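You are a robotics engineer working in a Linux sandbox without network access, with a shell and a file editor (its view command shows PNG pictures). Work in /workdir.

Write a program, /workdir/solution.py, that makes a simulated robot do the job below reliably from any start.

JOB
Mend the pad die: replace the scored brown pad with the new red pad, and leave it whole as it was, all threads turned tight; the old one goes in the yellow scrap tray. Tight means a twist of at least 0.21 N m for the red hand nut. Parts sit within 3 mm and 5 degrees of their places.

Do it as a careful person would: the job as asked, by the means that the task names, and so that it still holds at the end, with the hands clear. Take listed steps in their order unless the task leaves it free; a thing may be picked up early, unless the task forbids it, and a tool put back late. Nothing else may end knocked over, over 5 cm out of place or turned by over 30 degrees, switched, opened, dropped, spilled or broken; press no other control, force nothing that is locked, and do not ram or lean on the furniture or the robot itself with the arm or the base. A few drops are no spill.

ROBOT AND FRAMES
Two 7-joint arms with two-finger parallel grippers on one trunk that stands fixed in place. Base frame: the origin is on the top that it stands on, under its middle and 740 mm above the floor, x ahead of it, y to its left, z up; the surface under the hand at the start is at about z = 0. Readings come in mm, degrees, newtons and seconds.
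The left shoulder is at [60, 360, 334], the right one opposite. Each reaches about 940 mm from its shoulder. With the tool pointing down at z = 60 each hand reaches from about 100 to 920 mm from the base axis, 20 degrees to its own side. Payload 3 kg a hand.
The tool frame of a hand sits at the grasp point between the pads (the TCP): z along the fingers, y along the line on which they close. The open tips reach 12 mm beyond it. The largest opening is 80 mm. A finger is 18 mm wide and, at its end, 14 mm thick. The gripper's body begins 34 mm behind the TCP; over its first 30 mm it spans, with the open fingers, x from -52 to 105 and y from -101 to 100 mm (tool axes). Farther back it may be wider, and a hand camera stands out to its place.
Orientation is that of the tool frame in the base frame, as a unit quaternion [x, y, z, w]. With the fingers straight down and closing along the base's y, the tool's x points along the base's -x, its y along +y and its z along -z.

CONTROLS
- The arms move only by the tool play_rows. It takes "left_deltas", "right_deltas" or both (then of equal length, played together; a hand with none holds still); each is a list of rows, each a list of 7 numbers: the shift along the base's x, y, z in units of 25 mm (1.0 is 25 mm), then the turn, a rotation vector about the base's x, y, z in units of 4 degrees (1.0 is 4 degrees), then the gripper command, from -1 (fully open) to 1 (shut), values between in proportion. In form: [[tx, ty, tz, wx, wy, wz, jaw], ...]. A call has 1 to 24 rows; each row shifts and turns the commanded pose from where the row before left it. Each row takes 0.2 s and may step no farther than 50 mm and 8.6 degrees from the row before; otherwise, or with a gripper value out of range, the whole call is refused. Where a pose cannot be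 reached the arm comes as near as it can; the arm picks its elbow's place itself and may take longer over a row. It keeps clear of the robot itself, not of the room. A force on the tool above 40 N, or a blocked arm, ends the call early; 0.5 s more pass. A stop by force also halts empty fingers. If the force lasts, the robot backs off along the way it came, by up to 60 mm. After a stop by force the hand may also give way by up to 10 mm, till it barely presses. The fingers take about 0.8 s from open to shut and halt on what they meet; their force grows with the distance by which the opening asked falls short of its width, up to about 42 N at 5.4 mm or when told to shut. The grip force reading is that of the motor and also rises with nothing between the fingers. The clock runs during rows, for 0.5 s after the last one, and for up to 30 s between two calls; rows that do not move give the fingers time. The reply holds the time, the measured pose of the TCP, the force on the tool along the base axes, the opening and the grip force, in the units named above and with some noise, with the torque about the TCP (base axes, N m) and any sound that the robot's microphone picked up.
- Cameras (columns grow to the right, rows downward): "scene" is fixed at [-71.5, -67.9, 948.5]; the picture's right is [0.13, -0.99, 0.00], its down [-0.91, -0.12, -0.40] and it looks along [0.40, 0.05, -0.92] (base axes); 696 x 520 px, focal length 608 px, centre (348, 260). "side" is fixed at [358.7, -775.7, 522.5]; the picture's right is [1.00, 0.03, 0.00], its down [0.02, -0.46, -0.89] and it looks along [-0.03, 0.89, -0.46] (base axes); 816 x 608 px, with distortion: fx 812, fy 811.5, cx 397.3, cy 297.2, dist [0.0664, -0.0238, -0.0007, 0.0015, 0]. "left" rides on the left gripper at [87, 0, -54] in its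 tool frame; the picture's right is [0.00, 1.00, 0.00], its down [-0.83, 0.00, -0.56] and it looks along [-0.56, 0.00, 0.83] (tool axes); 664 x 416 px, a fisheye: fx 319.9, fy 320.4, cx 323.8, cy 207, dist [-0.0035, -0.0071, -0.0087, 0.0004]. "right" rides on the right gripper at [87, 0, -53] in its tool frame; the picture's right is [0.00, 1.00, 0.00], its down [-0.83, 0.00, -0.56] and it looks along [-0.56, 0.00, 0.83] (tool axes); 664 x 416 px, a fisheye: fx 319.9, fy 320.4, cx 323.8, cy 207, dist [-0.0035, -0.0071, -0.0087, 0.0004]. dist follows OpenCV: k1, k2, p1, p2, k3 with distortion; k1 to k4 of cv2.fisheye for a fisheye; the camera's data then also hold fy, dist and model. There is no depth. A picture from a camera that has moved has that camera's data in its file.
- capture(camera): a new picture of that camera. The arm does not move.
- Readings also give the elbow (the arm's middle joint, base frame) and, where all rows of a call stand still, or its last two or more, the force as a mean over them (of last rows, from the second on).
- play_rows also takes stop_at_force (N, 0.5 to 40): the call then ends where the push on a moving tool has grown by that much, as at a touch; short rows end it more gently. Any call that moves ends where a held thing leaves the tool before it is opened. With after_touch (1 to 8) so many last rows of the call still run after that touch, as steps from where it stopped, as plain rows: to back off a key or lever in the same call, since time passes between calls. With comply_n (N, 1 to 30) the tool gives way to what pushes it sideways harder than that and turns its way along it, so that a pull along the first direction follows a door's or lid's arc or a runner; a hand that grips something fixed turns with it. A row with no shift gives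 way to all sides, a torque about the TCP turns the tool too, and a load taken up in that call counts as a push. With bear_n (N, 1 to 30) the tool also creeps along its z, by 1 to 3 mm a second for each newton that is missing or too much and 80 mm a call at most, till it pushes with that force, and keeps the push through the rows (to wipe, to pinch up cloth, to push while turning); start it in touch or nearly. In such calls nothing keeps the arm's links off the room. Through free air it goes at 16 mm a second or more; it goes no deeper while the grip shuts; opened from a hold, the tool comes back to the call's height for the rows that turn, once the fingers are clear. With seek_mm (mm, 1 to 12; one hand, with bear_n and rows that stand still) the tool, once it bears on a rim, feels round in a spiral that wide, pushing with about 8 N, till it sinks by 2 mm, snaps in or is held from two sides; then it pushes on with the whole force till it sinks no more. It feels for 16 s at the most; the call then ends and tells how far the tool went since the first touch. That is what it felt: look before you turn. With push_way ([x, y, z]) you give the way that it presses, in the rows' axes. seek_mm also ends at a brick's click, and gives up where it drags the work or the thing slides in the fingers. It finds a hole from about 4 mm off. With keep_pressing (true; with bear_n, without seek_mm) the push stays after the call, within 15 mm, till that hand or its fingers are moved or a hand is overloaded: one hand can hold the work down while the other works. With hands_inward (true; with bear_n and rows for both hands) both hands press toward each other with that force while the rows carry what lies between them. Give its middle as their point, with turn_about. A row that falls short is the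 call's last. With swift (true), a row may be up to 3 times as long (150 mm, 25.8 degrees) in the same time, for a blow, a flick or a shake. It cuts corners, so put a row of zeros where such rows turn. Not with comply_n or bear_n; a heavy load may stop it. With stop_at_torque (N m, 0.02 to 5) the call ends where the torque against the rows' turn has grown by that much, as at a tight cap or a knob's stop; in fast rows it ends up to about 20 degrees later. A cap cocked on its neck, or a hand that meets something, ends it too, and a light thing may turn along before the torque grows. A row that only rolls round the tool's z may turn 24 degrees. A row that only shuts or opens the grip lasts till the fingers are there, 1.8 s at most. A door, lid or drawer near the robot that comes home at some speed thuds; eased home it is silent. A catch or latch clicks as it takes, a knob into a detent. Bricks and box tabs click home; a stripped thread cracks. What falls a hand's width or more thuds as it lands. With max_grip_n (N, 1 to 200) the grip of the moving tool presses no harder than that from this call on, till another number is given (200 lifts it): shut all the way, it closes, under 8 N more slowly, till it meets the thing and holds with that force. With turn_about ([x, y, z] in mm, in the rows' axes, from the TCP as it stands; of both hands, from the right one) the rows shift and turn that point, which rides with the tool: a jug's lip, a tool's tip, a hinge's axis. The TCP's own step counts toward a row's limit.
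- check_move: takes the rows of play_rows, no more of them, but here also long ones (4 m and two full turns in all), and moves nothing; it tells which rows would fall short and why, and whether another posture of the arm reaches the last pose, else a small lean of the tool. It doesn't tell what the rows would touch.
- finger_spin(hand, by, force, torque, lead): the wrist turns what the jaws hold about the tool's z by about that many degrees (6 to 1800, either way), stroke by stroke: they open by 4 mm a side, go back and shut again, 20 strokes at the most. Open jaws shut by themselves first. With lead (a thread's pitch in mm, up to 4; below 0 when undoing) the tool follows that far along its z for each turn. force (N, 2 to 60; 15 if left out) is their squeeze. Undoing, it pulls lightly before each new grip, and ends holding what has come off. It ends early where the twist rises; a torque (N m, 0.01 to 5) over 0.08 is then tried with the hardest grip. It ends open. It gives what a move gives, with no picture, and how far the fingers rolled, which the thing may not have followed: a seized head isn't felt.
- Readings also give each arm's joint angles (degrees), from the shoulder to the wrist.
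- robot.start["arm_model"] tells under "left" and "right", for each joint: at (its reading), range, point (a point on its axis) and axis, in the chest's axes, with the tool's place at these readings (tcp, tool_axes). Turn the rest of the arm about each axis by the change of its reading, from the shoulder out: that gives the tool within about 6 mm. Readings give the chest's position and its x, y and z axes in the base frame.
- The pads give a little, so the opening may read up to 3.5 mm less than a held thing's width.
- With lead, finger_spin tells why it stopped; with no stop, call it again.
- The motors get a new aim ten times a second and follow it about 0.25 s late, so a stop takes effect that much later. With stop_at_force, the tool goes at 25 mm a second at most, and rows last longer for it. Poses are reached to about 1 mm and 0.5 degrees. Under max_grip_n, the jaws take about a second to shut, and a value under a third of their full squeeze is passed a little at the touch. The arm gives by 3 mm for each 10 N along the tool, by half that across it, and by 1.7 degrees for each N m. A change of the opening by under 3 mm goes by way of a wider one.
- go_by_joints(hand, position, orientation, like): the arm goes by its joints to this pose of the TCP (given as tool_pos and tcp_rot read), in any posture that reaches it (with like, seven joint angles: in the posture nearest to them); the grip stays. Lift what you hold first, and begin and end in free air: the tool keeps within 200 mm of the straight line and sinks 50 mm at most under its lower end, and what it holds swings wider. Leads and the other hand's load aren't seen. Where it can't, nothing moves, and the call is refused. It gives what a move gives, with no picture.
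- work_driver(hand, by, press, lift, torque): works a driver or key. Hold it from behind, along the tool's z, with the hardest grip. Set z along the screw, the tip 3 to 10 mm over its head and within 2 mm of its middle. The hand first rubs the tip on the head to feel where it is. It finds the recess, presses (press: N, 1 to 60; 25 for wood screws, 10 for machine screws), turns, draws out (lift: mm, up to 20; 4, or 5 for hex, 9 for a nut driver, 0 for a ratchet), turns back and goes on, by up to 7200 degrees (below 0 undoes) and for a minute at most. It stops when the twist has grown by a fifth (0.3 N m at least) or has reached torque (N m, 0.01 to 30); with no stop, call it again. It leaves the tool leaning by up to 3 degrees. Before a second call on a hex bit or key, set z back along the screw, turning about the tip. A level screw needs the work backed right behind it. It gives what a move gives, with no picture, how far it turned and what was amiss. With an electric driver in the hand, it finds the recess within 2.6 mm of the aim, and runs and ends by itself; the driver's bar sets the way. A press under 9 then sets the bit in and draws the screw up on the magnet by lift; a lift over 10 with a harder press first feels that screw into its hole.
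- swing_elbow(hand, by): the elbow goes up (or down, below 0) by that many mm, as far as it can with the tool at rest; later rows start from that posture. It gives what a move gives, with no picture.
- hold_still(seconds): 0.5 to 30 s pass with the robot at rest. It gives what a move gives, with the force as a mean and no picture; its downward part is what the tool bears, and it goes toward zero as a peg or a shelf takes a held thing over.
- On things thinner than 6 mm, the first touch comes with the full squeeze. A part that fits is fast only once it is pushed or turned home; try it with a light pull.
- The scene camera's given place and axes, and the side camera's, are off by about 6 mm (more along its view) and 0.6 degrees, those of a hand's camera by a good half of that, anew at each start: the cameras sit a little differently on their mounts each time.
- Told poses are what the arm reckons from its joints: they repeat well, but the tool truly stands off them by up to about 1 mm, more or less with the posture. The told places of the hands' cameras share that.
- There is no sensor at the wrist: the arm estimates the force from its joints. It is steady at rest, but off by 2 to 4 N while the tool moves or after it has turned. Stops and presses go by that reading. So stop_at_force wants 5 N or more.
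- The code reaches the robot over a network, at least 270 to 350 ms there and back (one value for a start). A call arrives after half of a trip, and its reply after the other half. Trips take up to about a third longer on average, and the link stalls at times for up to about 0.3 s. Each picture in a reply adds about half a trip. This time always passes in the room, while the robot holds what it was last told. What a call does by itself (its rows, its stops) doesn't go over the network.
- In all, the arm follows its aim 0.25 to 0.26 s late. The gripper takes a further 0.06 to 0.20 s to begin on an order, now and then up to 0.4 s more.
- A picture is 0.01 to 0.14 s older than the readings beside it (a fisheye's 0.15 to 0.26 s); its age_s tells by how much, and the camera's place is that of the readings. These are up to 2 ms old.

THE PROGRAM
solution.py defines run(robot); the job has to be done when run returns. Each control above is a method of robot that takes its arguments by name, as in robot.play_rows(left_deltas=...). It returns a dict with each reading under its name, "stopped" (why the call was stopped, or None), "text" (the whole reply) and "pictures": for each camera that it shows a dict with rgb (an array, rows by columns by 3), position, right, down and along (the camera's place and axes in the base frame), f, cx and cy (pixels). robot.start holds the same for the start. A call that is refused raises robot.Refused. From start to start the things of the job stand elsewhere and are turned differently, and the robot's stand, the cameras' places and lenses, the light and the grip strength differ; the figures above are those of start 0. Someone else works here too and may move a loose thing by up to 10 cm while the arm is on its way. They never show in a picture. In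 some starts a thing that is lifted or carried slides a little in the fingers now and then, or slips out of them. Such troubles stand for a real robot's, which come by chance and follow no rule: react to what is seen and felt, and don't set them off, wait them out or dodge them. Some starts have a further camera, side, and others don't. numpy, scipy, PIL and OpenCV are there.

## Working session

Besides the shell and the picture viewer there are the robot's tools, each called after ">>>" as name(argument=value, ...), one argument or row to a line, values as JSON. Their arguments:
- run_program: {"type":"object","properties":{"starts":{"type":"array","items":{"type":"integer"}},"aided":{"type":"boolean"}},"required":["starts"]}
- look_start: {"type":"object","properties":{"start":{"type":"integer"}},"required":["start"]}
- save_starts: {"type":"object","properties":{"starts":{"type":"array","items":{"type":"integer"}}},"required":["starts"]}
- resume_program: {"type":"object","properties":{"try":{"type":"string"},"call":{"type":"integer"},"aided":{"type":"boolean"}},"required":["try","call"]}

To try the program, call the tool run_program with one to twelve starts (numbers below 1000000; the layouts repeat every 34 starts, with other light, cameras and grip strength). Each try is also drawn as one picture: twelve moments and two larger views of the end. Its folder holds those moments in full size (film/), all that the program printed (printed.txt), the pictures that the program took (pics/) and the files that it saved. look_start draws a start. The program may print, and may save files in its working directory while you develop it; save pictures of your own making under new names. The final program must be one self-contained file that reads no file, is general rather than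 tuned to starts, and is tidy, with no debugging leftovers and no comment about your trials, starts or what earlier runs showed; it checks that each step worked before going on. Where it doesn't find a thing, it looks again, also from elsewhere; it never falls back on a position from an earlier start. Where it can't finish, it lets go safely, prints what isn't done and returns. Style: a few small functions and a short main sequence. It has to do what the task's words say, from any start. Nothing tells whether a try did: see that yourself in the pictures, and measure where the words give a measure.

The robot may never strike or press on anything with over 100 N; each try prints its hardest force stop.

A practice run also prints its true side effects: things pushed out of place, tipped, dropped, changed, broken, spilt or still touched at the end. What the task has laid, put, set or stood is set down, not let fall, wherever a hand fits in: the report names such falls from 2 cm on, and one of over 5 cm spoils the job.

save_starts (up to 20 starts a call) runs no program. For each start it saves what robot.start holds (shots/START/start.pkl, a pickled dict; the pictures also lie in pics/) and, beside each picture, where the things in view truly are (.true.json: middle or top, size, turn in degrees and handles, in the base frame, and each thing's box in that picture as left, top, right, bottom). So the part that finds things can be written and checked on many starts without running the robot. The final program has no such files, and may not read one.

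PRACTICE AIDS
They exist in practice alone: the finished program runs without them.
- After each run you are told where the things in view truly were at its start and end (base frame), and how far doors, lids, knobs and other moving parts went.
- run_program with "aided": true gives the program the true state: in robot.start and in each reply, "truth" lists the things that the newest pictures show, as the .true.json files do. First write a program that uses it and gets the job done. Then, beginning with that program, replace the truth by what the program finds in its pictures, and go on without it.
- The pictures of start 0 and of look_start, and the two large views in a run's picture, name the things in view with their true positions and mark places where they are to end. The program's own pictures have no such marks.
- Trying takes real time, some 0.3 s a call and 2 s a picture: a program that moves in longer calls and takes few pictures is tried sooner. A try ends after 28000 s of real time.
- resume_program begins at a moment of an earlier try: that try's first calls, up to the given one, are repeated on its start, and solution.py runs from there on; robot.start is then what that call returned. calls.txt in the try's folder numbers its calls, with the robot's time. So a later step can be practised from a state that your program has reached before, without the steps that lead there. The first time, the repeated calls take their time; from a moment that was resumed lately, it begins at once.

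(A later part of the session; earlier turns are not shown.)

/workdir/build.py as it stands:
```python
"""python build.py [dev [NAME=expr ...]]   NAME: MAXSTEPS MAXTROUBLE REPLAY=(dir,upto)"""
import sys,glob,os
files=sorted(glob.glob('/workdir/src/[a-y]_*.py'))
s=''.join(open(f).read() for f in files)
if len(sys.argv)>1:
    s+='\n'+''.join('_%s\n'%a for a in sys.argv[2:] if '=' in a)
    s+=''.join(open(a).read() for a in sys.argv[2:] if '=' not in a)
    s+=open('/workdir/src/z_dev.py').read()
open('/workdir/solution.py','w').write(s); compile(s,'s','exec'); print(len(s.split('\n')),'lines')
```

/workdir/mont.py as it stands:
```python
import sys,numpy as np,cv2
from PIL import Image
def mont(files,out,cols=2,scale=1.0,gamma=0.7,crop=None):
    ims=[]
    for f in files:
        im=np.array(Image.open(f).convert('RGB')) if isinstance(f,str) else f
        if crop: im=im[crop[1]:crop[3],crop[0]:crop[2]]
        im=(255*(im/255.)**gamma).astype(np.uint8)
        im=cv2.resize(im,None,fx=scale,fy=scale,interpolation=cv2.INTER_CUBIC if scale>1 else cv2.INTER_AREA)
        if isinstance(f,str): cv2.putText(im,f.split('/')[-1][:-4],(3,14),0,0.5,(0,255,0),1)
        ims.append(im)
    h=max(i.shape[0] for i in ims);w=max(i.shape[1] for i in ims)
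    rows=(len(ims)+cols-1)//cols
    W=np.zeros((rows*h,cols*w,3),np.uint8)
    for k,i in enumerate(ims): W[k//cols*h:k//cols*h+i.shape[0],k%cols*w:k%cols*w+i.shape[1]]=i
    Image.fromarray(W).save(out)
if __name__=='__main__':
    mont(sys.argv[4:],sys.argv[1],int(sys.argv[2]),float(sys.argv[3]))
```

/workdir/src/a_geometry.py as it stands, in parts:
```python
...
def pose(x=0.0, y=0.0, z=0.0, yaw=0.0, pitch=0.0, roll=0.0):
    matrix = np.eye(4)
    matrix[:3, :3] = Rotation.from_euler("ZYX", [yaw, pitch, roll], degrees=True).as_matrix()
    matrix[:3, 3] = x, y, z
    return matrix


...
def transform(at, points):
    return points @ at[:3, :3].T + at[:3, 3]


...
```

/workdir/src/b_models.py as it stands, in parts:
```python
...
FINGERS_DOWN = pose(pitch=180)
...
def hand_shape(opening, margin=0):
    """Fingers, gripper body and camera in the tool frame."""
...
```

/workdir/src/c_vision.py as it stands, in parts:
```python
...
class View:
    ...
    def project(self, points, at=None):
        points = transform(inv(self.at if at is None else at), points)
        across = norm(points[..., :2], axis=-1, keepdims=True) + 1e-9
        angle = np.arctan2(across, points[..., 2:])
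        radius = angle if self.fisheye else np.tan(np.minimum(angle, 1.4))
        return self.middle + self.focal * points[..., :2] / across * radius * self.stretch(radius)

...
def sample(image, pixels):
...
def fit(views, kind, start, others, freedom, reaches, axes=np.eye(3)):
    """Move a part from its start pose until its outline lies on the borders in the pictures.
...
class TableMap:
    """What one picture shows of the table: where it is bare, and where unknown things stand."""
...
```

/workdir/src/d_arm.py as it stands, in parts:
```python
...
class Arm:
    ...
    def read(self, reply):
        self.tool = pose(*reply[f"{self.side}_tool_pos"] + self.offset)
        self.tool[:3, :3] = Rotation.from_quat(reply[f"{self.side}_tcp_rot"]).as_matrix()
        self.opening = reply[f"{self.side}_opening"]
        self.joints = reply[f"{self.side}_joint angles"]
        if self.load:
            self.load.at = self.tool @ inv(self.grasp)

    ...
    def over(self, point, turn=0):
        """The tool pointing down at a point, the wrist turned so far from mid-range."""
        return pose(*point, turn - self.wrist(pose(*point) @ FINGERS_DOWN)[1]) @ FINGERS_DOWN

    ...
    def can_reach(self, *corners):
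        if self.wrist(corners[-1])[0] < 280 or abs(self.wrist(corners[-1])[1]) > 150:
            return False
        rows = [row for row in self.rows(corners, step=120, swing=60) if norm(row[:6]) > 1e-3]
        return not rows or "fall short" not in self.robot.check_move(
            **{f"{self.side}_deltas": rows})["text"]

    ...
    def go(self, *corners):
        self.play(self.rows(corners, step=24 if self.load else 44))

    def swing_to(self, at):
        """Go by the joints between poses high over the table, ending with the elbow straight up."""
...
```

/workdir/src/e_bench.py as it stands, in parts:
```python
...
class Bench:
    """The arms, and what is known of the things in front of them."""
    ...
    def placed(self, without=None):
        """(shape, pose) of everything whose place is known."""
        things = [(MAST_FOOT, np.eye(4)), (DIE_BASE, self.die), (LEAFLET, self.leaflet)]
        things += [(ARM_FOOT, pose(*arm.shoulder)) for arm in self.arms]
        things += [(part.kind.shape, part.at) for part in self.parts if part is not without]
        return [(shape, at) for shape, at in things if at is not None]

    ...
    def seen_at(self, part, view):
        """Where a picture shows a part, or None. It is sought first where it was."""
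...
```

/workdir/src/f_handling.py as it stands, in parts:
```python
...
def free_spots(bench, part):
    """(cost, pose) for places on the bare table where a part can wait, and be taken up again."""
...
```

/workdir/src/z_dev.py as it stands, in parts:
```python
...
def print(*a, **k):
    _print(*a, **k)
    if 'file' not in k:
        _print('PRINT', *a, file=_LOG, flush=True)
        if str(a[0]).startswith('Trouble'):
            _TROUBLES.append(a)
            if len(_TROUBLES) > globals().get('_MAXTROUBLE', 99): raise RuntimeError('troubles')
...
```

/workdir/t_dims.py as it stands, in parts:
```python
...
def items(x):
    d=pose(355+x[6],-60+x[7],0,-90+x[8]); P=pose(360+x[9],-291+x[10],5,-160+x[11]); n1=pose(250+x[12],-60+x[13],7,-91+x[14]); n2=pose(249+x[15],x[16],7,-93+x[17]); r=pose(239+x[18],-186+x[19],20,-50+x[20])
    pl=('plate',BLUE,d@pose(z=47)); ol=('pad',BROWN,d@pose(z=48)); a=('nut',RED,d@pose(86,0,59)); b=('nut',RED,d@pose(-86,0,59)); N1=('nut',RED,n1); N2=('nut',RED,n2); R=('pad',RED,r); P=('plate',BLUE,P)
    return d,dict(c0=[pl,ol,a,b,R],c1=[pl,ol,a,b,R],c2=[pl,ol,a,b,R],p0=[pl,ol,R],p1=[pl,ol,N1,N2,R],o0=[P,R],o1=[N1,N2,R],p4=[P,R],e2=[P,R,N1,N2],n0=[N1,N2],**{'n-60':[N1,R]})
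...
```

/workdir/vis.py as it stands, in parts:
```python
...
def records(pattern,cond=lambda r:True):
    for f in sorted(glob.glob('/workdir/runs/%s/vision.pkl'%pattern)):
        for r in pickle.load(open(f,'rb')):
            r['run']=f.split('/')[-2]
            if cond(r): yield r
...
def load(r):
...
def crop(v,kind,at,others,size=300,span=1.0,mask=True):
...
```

```bash
cd /workdir && awk '/===== scrap/,0' runs/019_start45/log.txt | cut -c1-330 | sed -n 37,50p; grep -B12 "leant" runs/019_start44/log.txt | grep -v "^left_\|^right_\|^chest" | cut -c1-200 | head; grep -A14 "===== set_aside \['keeper" runs/019_start44/log.txt | tail -3 | cut -c1-200;  grep "play_r\|choose" runs/019_start44/log.txt | tail -8 | cut -c1-200; grep "^left_" runs/019_start44/log.txt | tail -9
cat > t1.py <<'E'
exec(open('vis.py').read())
ims=[]
for r in list(records('019_start45',lambda r:r['part']=='brown pad' and r['tool'] is not None))[:6]:
    b,p,v,t=load(r)
    at=p.at
    if r['fn']=='held': at=fit([v],p.kind,p.at,b.placed(p),p.kind.slide,(24,12,6,3,3),r['tool'][:3,:3])
    else: at=b.seen_at(p,v)
    ims.append(crop(v,p.kind,at,b.placed(p),400,0.65))
cv2.imwrite('pics/a.png',np.vstack([np.hstack(ims[:3]),np.hstack(ims[3:])])[...,::-1])
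E
rm -f pics/a.png; python t1.py
```

```text
180 t400 play_r r 15  [326.4 222.2  74.8] [33.6  1.3 -0.1] o 21.8 F [ 0  2 -1] e [ 148 -119] q [ 72  37  -7 105   8  39  26] 
181 capture right
      check_hold brown pad in tool [ -1.8  -0.  -10.3] y-180.0 t2.2 ov 0.98 ERR [-1.3 -0.4  3.5] y-0.4 truetilt 2 (0.0s)
182 t402 play_r r 2  [326.6 220.9  66. ] [33.1  2.6  0.1] o 21.8 F [ 1  1 -2] e [ 152 -116] q [ 72  38  -7 104   9  40  26] 
183 t404 play_r r 10 {'stop_at_force': 6} [326.  222.5  39.4] [33.4  1.8  0.3] o 21.8 F [-2 -1  0] e [ 152 -105] q [ 72  42  -7 104  10  37  25] ["stopped in row 10 (right hand): the force on the tool changed by as much as was asked; the commanded pose now lies on the row's line, as far along as the tool got"]
184 t422 play_r r 2 {'bear_n': 8, 'seek_mm': 4} [327.3 223.2  37.6] [31.1  0.9  0.4] o 21.8 F [0 2 7] e [ 152 -104] q [ 72  42  -7 104  10  35  28] ['the right tool went since the first touch: [0.9, 0.4, -1.4]']
185 t423 play_r r 3  [326.7 220.9  70.4] [32.2  1.6  0.1] o 21.8 F [-1  0 -1] e [ 149 -117] q [ 72  38  -7 105   9  39  27] 
186 check ['right'] every row is in reach
      choose brown pad right grasp [-2.2 -0.  10.2] y180.0 t2.2 goal [324.6 219.7  24. ] y-146.6 t0.0 (0.0s)
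187 t426 play_r r 6  [326.5 221.3  73.9] [33.   2.3 -0. ] o 21.8 F [ 0  0 -1] e [ 150 -119] q [ 72  38  -7 105   9  40  26] 
188 capture right
      check_hold brown pad in tool [-1.7 -0.  -9.9] y-180.0 t2.5 ov 0.97 ERR [-1.2 -1.3  4. ] y-0.0 truetilt 1 (0.0s)
189 t427 play_r r 2  [326.8 222.2  65.8] [33.5  2.7  0.2] o 21.8 F [-1  0 -2] e [ 153 -115] q [ 71  39  -7 104   9  40  26] 
190 t430 play_r r 10 {'stop_at_force': 6} [326.6 221.2  38.8] [33.6  2.2 -0.1] o 21.8 F [1 1 1] e [ 156 -106] q [ 71  42  -6 104   9  37  26] ["stopped in row 9 (right hand): the force on the tool changed by as much as was asked; the commanded pose now lies on the row's line, as far along as the tool got"]
left joints allow a turn about the tool's z of: [170.0, -250.0]
the left forearm leant on something, up to 24 N
149 t330 go_by_ l 0  [ 329.5 -110.4  329.5] [-105.2    0.2    0.1] o 38.8 F [0 2 2] e [ 99 292] q [ 56  -1   4 120   0  61 -45] 
150 t334 play_r l 11  [256.1 -59.  116.2] [-89.8  -0.3   0.2] o 67.6 F [-1  1  0] e [118 241] q [ 62   9   2 145  -1  26 -24] 
151 capture left
144 t322 play_r r 13  [330. 111. 330.] [105.5  -0.1   0.4] o 38.4 F [ 0 -1 -2] e [ 100 -291] q [ 57   0   3 119   0  61 -46] 
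      choose keeper plate left grasp [0. 0. 9.] y-0.0 t0.0 goal [420. 360.   5.] y-89.9 t0.0 (0.0s)
150 t334 play_r l 11  [256.1 -59.  116.2] [-89.8  -0.3   0.2] o 67.6 F [-1  1  0] e [118 241] q [ 62   9   2 145  -1  26 -24] 
152 t339 play_r l 17 {'stop_at_force': 6} [255.7 -60.5  56. ] [-89.8   0.2  -0.1] o 67.6 F [0 0 0] e [142 197] q [ 62  19   2 143  -2  18 -23] 
154 t341 play_r l 2  [255.7 -60.5  56.1] [-89.8   0.2  -0.1] o 47.9 F [0 1 0] e [141 197] q [ 62  19   2 143  -2  18 -23] 
155 t344 play_r l 9 {'stop_at_force': 20} [255.2 -60.5  96.4] [-89.8   0.2  -0.1] o 47.9 F [-1  0 -2] e [127 226] q [ 62  13   3 144  -2  23 -24] 
      choose keeper plate left grasp [-0.1 -0.   9.1] y0.0 t0.4 goal [420. 360.   5.] y-89.9 t0.0 (0.0s)
158 t352 play_r l 24  [427.9 248.2 234. ] [-90.    0.1  -0.4] o 47.9 F [ 1 -1 -2] e [ 46 412] q [ 39 -21 -23 155 -11  45 -65] 
left_tool_pos: [425.2, 326.6, 233.6]
left_tcp_rot: [0.707, 0.707, -0.002, -0.004]
left_contact_force: [-0.4, -1.5, -2.1]
left_ft_torque: [0.05, -0.04, 0.19]
left_opening: 47.9
left_gripper_force: 39.7
left_joint angles: [31.7, -25.7, -28.1, 158.0, -16.4, 46.6, -72.5]
left_elbow: [20.0, 431.0, 650.1]
```

View /workdir/pics/a.png

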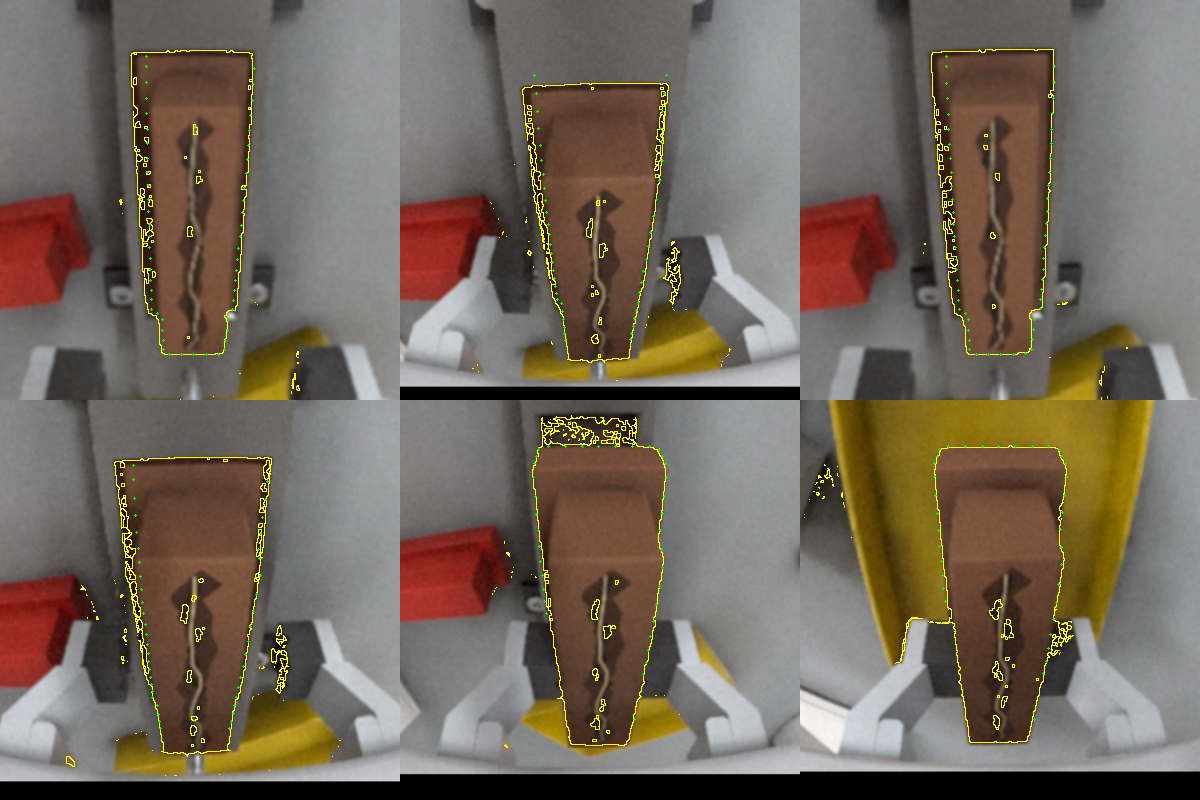

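```bash
cd /workdir && cat > t2.py <<'E'
exec(open('vis.py').read())
ims=[]
for run in sys.argv[1:]:
    r=[r for r in records('019_start'+run,lambda r:r['tool'] is None and r['part']=='right nut' )][1]
    b,p,v,t=load(r); b.table=TableMap(v,b.placed())
    grid = TableMap.CORNER + 5 * np.stack(np.meshgrid(range(160), range(240), 0), -1)[:, :, 0]
    im=np.clip(sample(v.rgb,v.project(grid))*140,0,255).astype(np.uint8)
    d=b.table.distances
    im[d[...,0]==0]=im[d[...,0]==0]//2+np.uint8([0,60,0]); im[d[...,1]==0]=im[d[...,1]==0]//2+np.uint8([110,0,110])
    im=cv2.resize(im,None,fx=2.5,fy=2.5)
    for c,at in free_spots(b,b.keeper):
        q=((transform(at,np.array([[-100,0,0],[100,0,0]]))-TableMap.CORNER)[:,:2]/2).astype(int); cv2.line(im,tuple(q[0].tolist()),tuple(q[1].tolist()),(0,255,255),1)
    ims.append(im.transpose(1,0,2)[::-1,::-1])
cv2.imwrite('pics/a.png',np.vstack([np.hstack(ims[k:k+2]) for k in range(0,len(ims),2)])[...,::-1])
E
rm -f pics/a.png; python t2.py 66 44 35 43 50 52
```

```text
(no output)
```

View /workdir/pics/a.png

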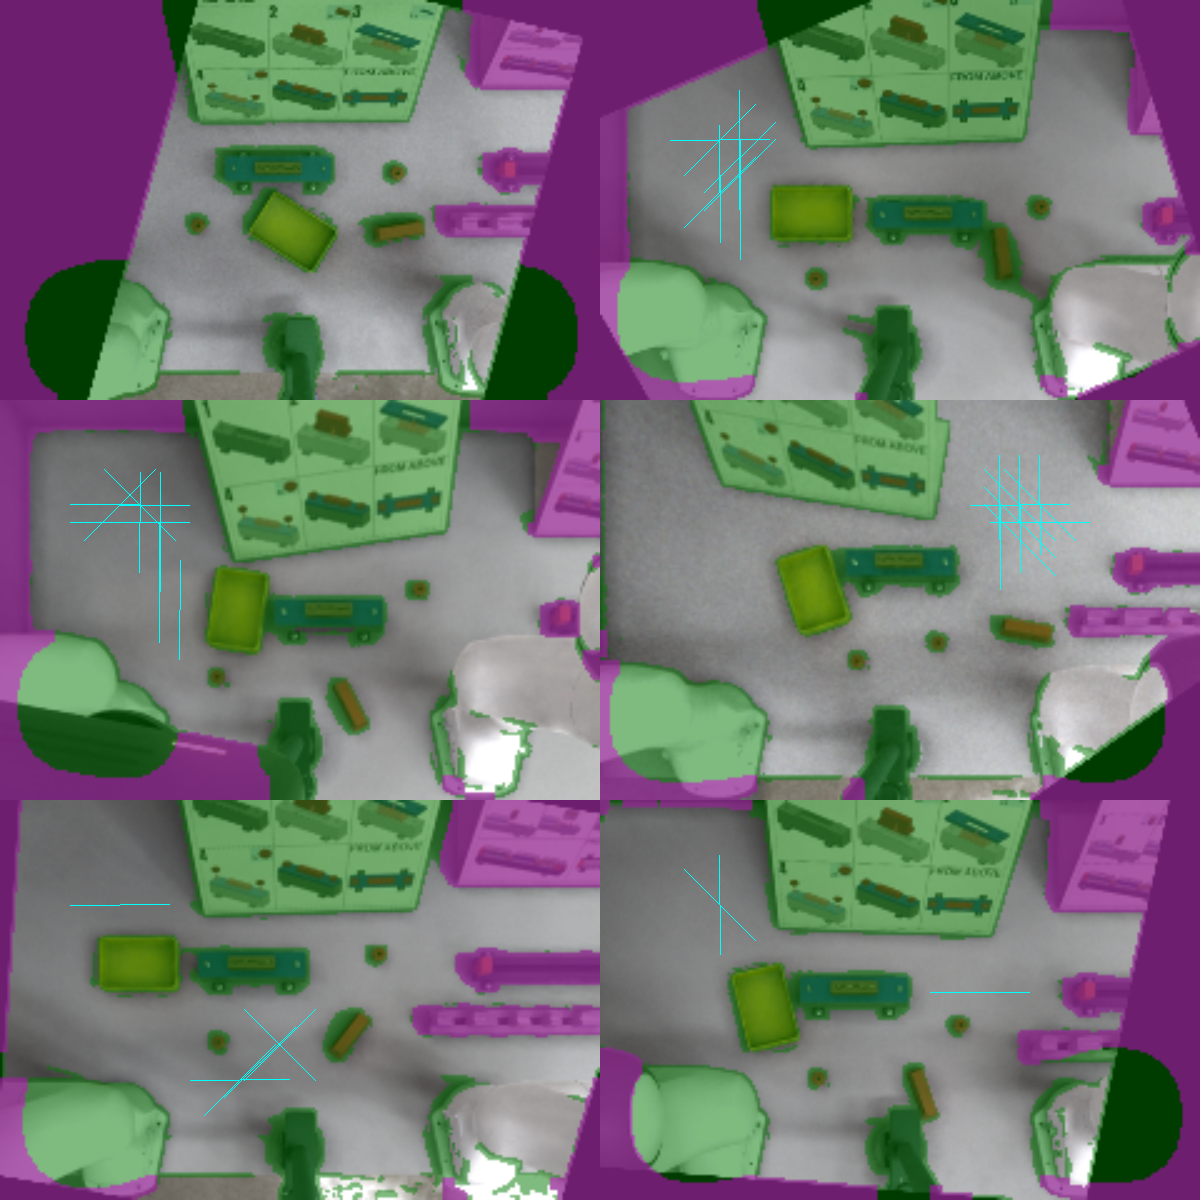

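```bash
cd /workdir && cat > t_moved.py <<'E'
"""report things whose true place changed while no hand was near"""
import pickle,glob,sys,numpy as np
for d in sorted(glob.glob('/workdir/runs/%s'%sys.argv[1])):
    try: C=pickle.load(open(d+'/calls.pkl','rb'))
    except Exception: continue
    last={}; out=[]; touched={}
    for n,(nm,k,r) in enumerate(C):
        if isinstance(r,str) or 'left_tool_pos' not in r: continue
        for name,ps in last.items():
            for p in ps:
                if min(np.linalg.norm(np.array(r[s+'_tool_pos'])-p) for s in('left','right'))<45: touched[name]=True
        if nm!='capture' or 'truth' not in r: continue
        cur={}
        for t in r['truth']:
            if 'centre' in t and t['name'] in('keeper plate','yellow scrap tray','scored brown pad','new red pad','red hand nut','pad die leaflet'): cur.setdefault(t['name'],[]).append(np.array(t['centre']))
        for name,ps in cur.items():
            if name=='red hand nut' and len(ps)<2: continue
            if name in last and not touched.get(name):
                dd=max(min(np.linalg.norm(p-q) for q in last[name]) for p in ps)
                if dd>3: out.append((n,name,[q.tolist() for q in last[name]],[p.tolist() for p in ps]))
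            last[name]=ps; touched[name]=any(np.linalg.norm(np.array(r[s+'_tool_pos'])-p)<45 for s in('left','right') for p in ps)
    print(d.split('/')[-1],out)
E
python t_moved.py '01[79]*'
```

```text
017_start1 []
017_start11 []
017_start14 []
017_start18 []
017_start26 []
017_start3 []
017_start32 []
017_start4 []
019_start35 []
019_start38 []
019_start43 []
019_start44 []
019_start45 []
019_start46 []
019_start48 []
019_start50 []
019_start52 []
019_start60 []
019_start65 []
019_start66 []
```

```bash
cd /workdir && ls runs/019_start43/pics | tail -12; python - <<'E'
import cv2,glob,numpy as np,pickle,os
f=sorted(glob.glob('runs/019_start43/pics/*scene.png'),key=lambda f:int(f.split('/')[-1].split('_')[0]))
os.remove('pics/a.png'); cv2.imwrite('pics/a.png',np.hstack([cv2.imread(f[4]),cv2.imread(f[5])]))
C=pickle.load(open('runs/019_start43/calls.pkl','rb'))
print([(n,t['centre'],t['yaw'],t['tilt']) for n,(a,k,r) in enumerate(C) if a=='capture' for t in r['truth'] if t['name']=='pad die leaflet'][-4:])
print(C[154][2]['text'][-500:])
E
```

```text
182_right.json
182_right.png
186_right.json
186_right.png
192_scene.json
192_scene.png
193_scene.json
193_scene.png
194_scene.json
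194_scene.png
195_scene.json
195_scene.png
[(139, [589.0, 123.0, 133.0], -100.0, 0), (147, [589.0, 123.0, 133.0], -100.0, 0), (149, [589.0, 123.0, 133.0], -100.0, 0), (152, [589.0, 123.0, 133.0], -100.0, 0)]
0.001]
right_contact_force: [-0.6, 0.0, 0.9]
right_ft_torque: [0.0, 0.08, -0.06]
right_opening: 0.0
right_gripper_force: 17.6
right_joint angles: [43.6, 1.5, -9.0, 146.4, 0.3, 32.2, -55.7]
right_elbow: [133.9, -307.8, 648.2]
right joints allow a turn about the tool's z of: [170.0, -150.0]
chest position: [0.1, -0.1, 334.1]
chest axes: [[1.0, -0.0001, 0.0], [0.0001, 1.0, 0.0], [0.0, 0.0, 1.0]]
stopped in row 11 (right hand): the held thing left the tool; the commanded pose is now the measured one
```

View /workdir/pics/a.png

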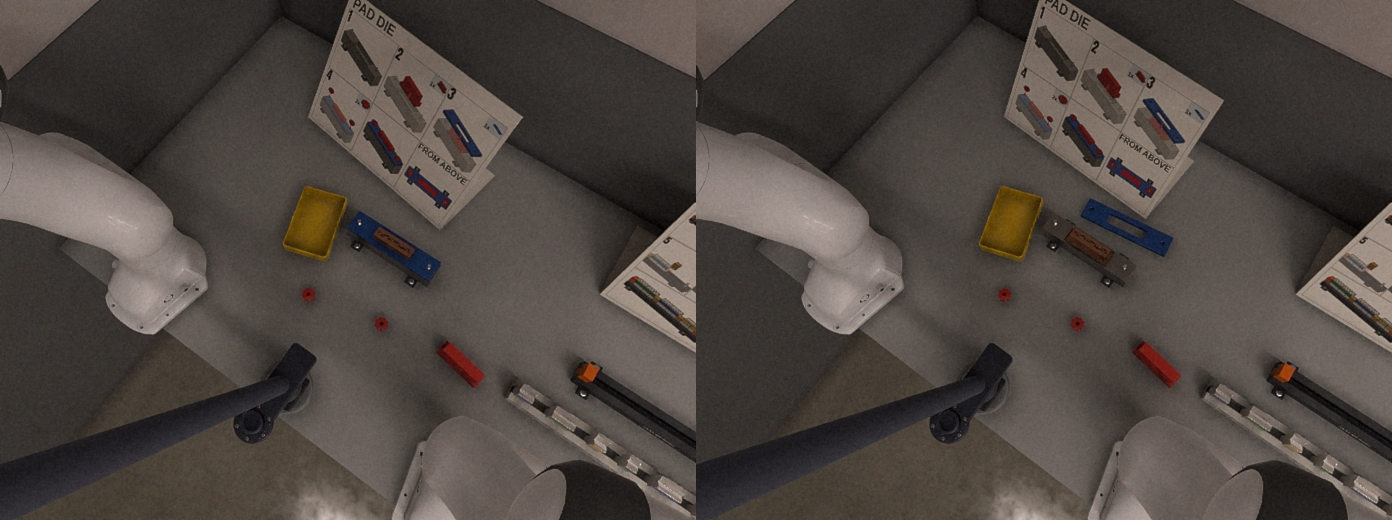

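```bash
cd /workdir && grep -n "capture" runs/019_start38/calls.txt | tail -5; cat > x1.py <<'E'
def run(robot):
    robot.start['arm_model']=_pk.load(open('/workdir/runs/019_start38/calls.pkl','rb'))[0][2]['arm_model']
    robot.start['pictures']=_pk.load(open('/workdir/runs/019_start38/calls.pkl','rb'))[0][2]['pictures']
    b=Bench(robot); L,R=b.arms
    L.swing_to(L.gate); L.go(L.over((260,-200,150)))
    pad=pose(166,-260,20,138)
    for roll in (0,-15,15):
      for skew in (0,15,30,45,-30,-45):
        out=[]
        for shift in (-32,-16,0,16,32):
            ok=[]
            for lean in (0,15,30,45,-30,-45):
                for turn in (0,180):
                    T=pad@pose(shift,0,13,skew,lean,roll)@pose(yaw=turn)@FINGERS_DOWN
                    if transform(T,hand_shape(60).points)[:,2].min()>0 and L.can_reach(T@pose(z=-60),T): ok.append('%d%s'%(lean,'t' if turn else ''))
            if ok: out.append('shift %d: %s'%(shift,' '.join(ok)))
        print('roll',roll,'skew',skew,out)
E
python build.py dev x1.py
```

```text
180:180 411.7 s capture
183:183 419.1 s capture
188:188 436.2 s capture
192:192 446.2 s capture
194:194 451.2 s capture
1237 lines
```

>>> resume_program(
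  try="019_start38",
  call=5,
  aided=true,
)

```text
start 38: the program ran to its end; ended at 369 s after 888 calls; force stops 0; side effects: none; picture: runs/020_start38/film.png
truly, at the start (base frame, mm): new red pad middle [166.0, -260.0, 20.0], turned -42.0 degrees; keeper plate middle [355.0, -60.0, 47.0], turned -90.0 degrees; red hand nut middle [355.0, 26.0, 59.0], turned -90.0 degrees; red hand nut middle [355.0, -146.0, 59.0], turned -90.0 degrees; scored brown pad middle [355.0, -60.0, 48.0], turned -90.0 degrees; yellow scrap tray top [365.0, 165.0, 4.0], turned -90.0 degrees; pad die leaflet middle [592.0, 62.0, 133.0], turned -86.0 degrees; yellow scrap tray middle [365.0, 165.0, 15.0], turned -90.0 degrees; die set-up leaflet middle [624.0, -680.0, 133.0], turned -90.0 degrees; blue banded die middle [250.0, -430.0, 32.0], turned -90.0 degrees; green banded die middle [250.0, -506.0, 32.0], turned -90.0 degrees
truly, at the end (base frame, mm): new red pad middle [166.0, -260.0, 20.0], turned -42.0 degrees; keeper plate middle [355.0, -60.0, 47.0], turned -90.0 degrees; red hand nut middle [355.0, 26.0, 59.0], turned -90.0 degrees; red hand nut middle [355.0, -146.0, 59.0], turned -90.0 degrees; scored brown pad middle [355.0, -60.0, 48.0], turned -90.0 degrees; yellow scrap tray top [365.0, 165.0, 4.0], turned -90.0 degrees; blue banded die middle [250.0, -430.0, 32.0], turned -90.0 degrees; green banded die middle [250.0, -506.0, 32.0], turned -90.0 degrees; yellow banded die middle [250.0, -580.0, 32.0], turned -90.0 degrees; yellow scrap tray middle [365.0, 165.0, 15.0], turned -90.0 degrees; pad die leaflet middle [592.0, 62.0, 133.0], turned -86.0 degrees
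roll 0 skew 0 []
roll 0 skew 15 []
roll 0 skew 30 ['shift -32: -30 -30t -45t', 'shift -16: -30 -30t']
roll 0 skew 45 ['shift -32: -30 -45t', 'shift -16: -30 -45t', 'shift 0: -30 -45t', 'shift 16: -30']
roll 0 skew -30 []
roll 0 skew -45 ['shift 16: 30t', 'shift 32: 15t 30t']
roll -15 skew 0 []
roll -15 skew 15 []
roll -15 skew 30 ['shift -32: -30']
roll -15 skew 45 ['shift -32: -30 -45t', 'shift -16: -30 -45t', 'shift 0: -30']
roll -15 skew -30 []
roll -15 skew -45 ['shift 32: 30t']
roll 15 skew 0 []
roll 15 skew 15 ['shift -32: -30 -30t -45t']
roll 15 skew 30 ['shift -32: -30 -30t -45t', 'shift -16: -30 -30t -45t']
roll 15 skew 45 ['shift -32: 0 -30 -30t -45t', 'shift -16: -30 -30t -45t', 'shift 0: -30 -30t -45t', 'shift 16: -30 -30t -45t', 'shift 32: -45t']
roll 15 skew -30 ['shift 32: 30 30t 45']
roll 15 skew -45 ['shift 0: 30t', 'shift 16: 15t 30t', 'shift 32: 15t 30t']
```

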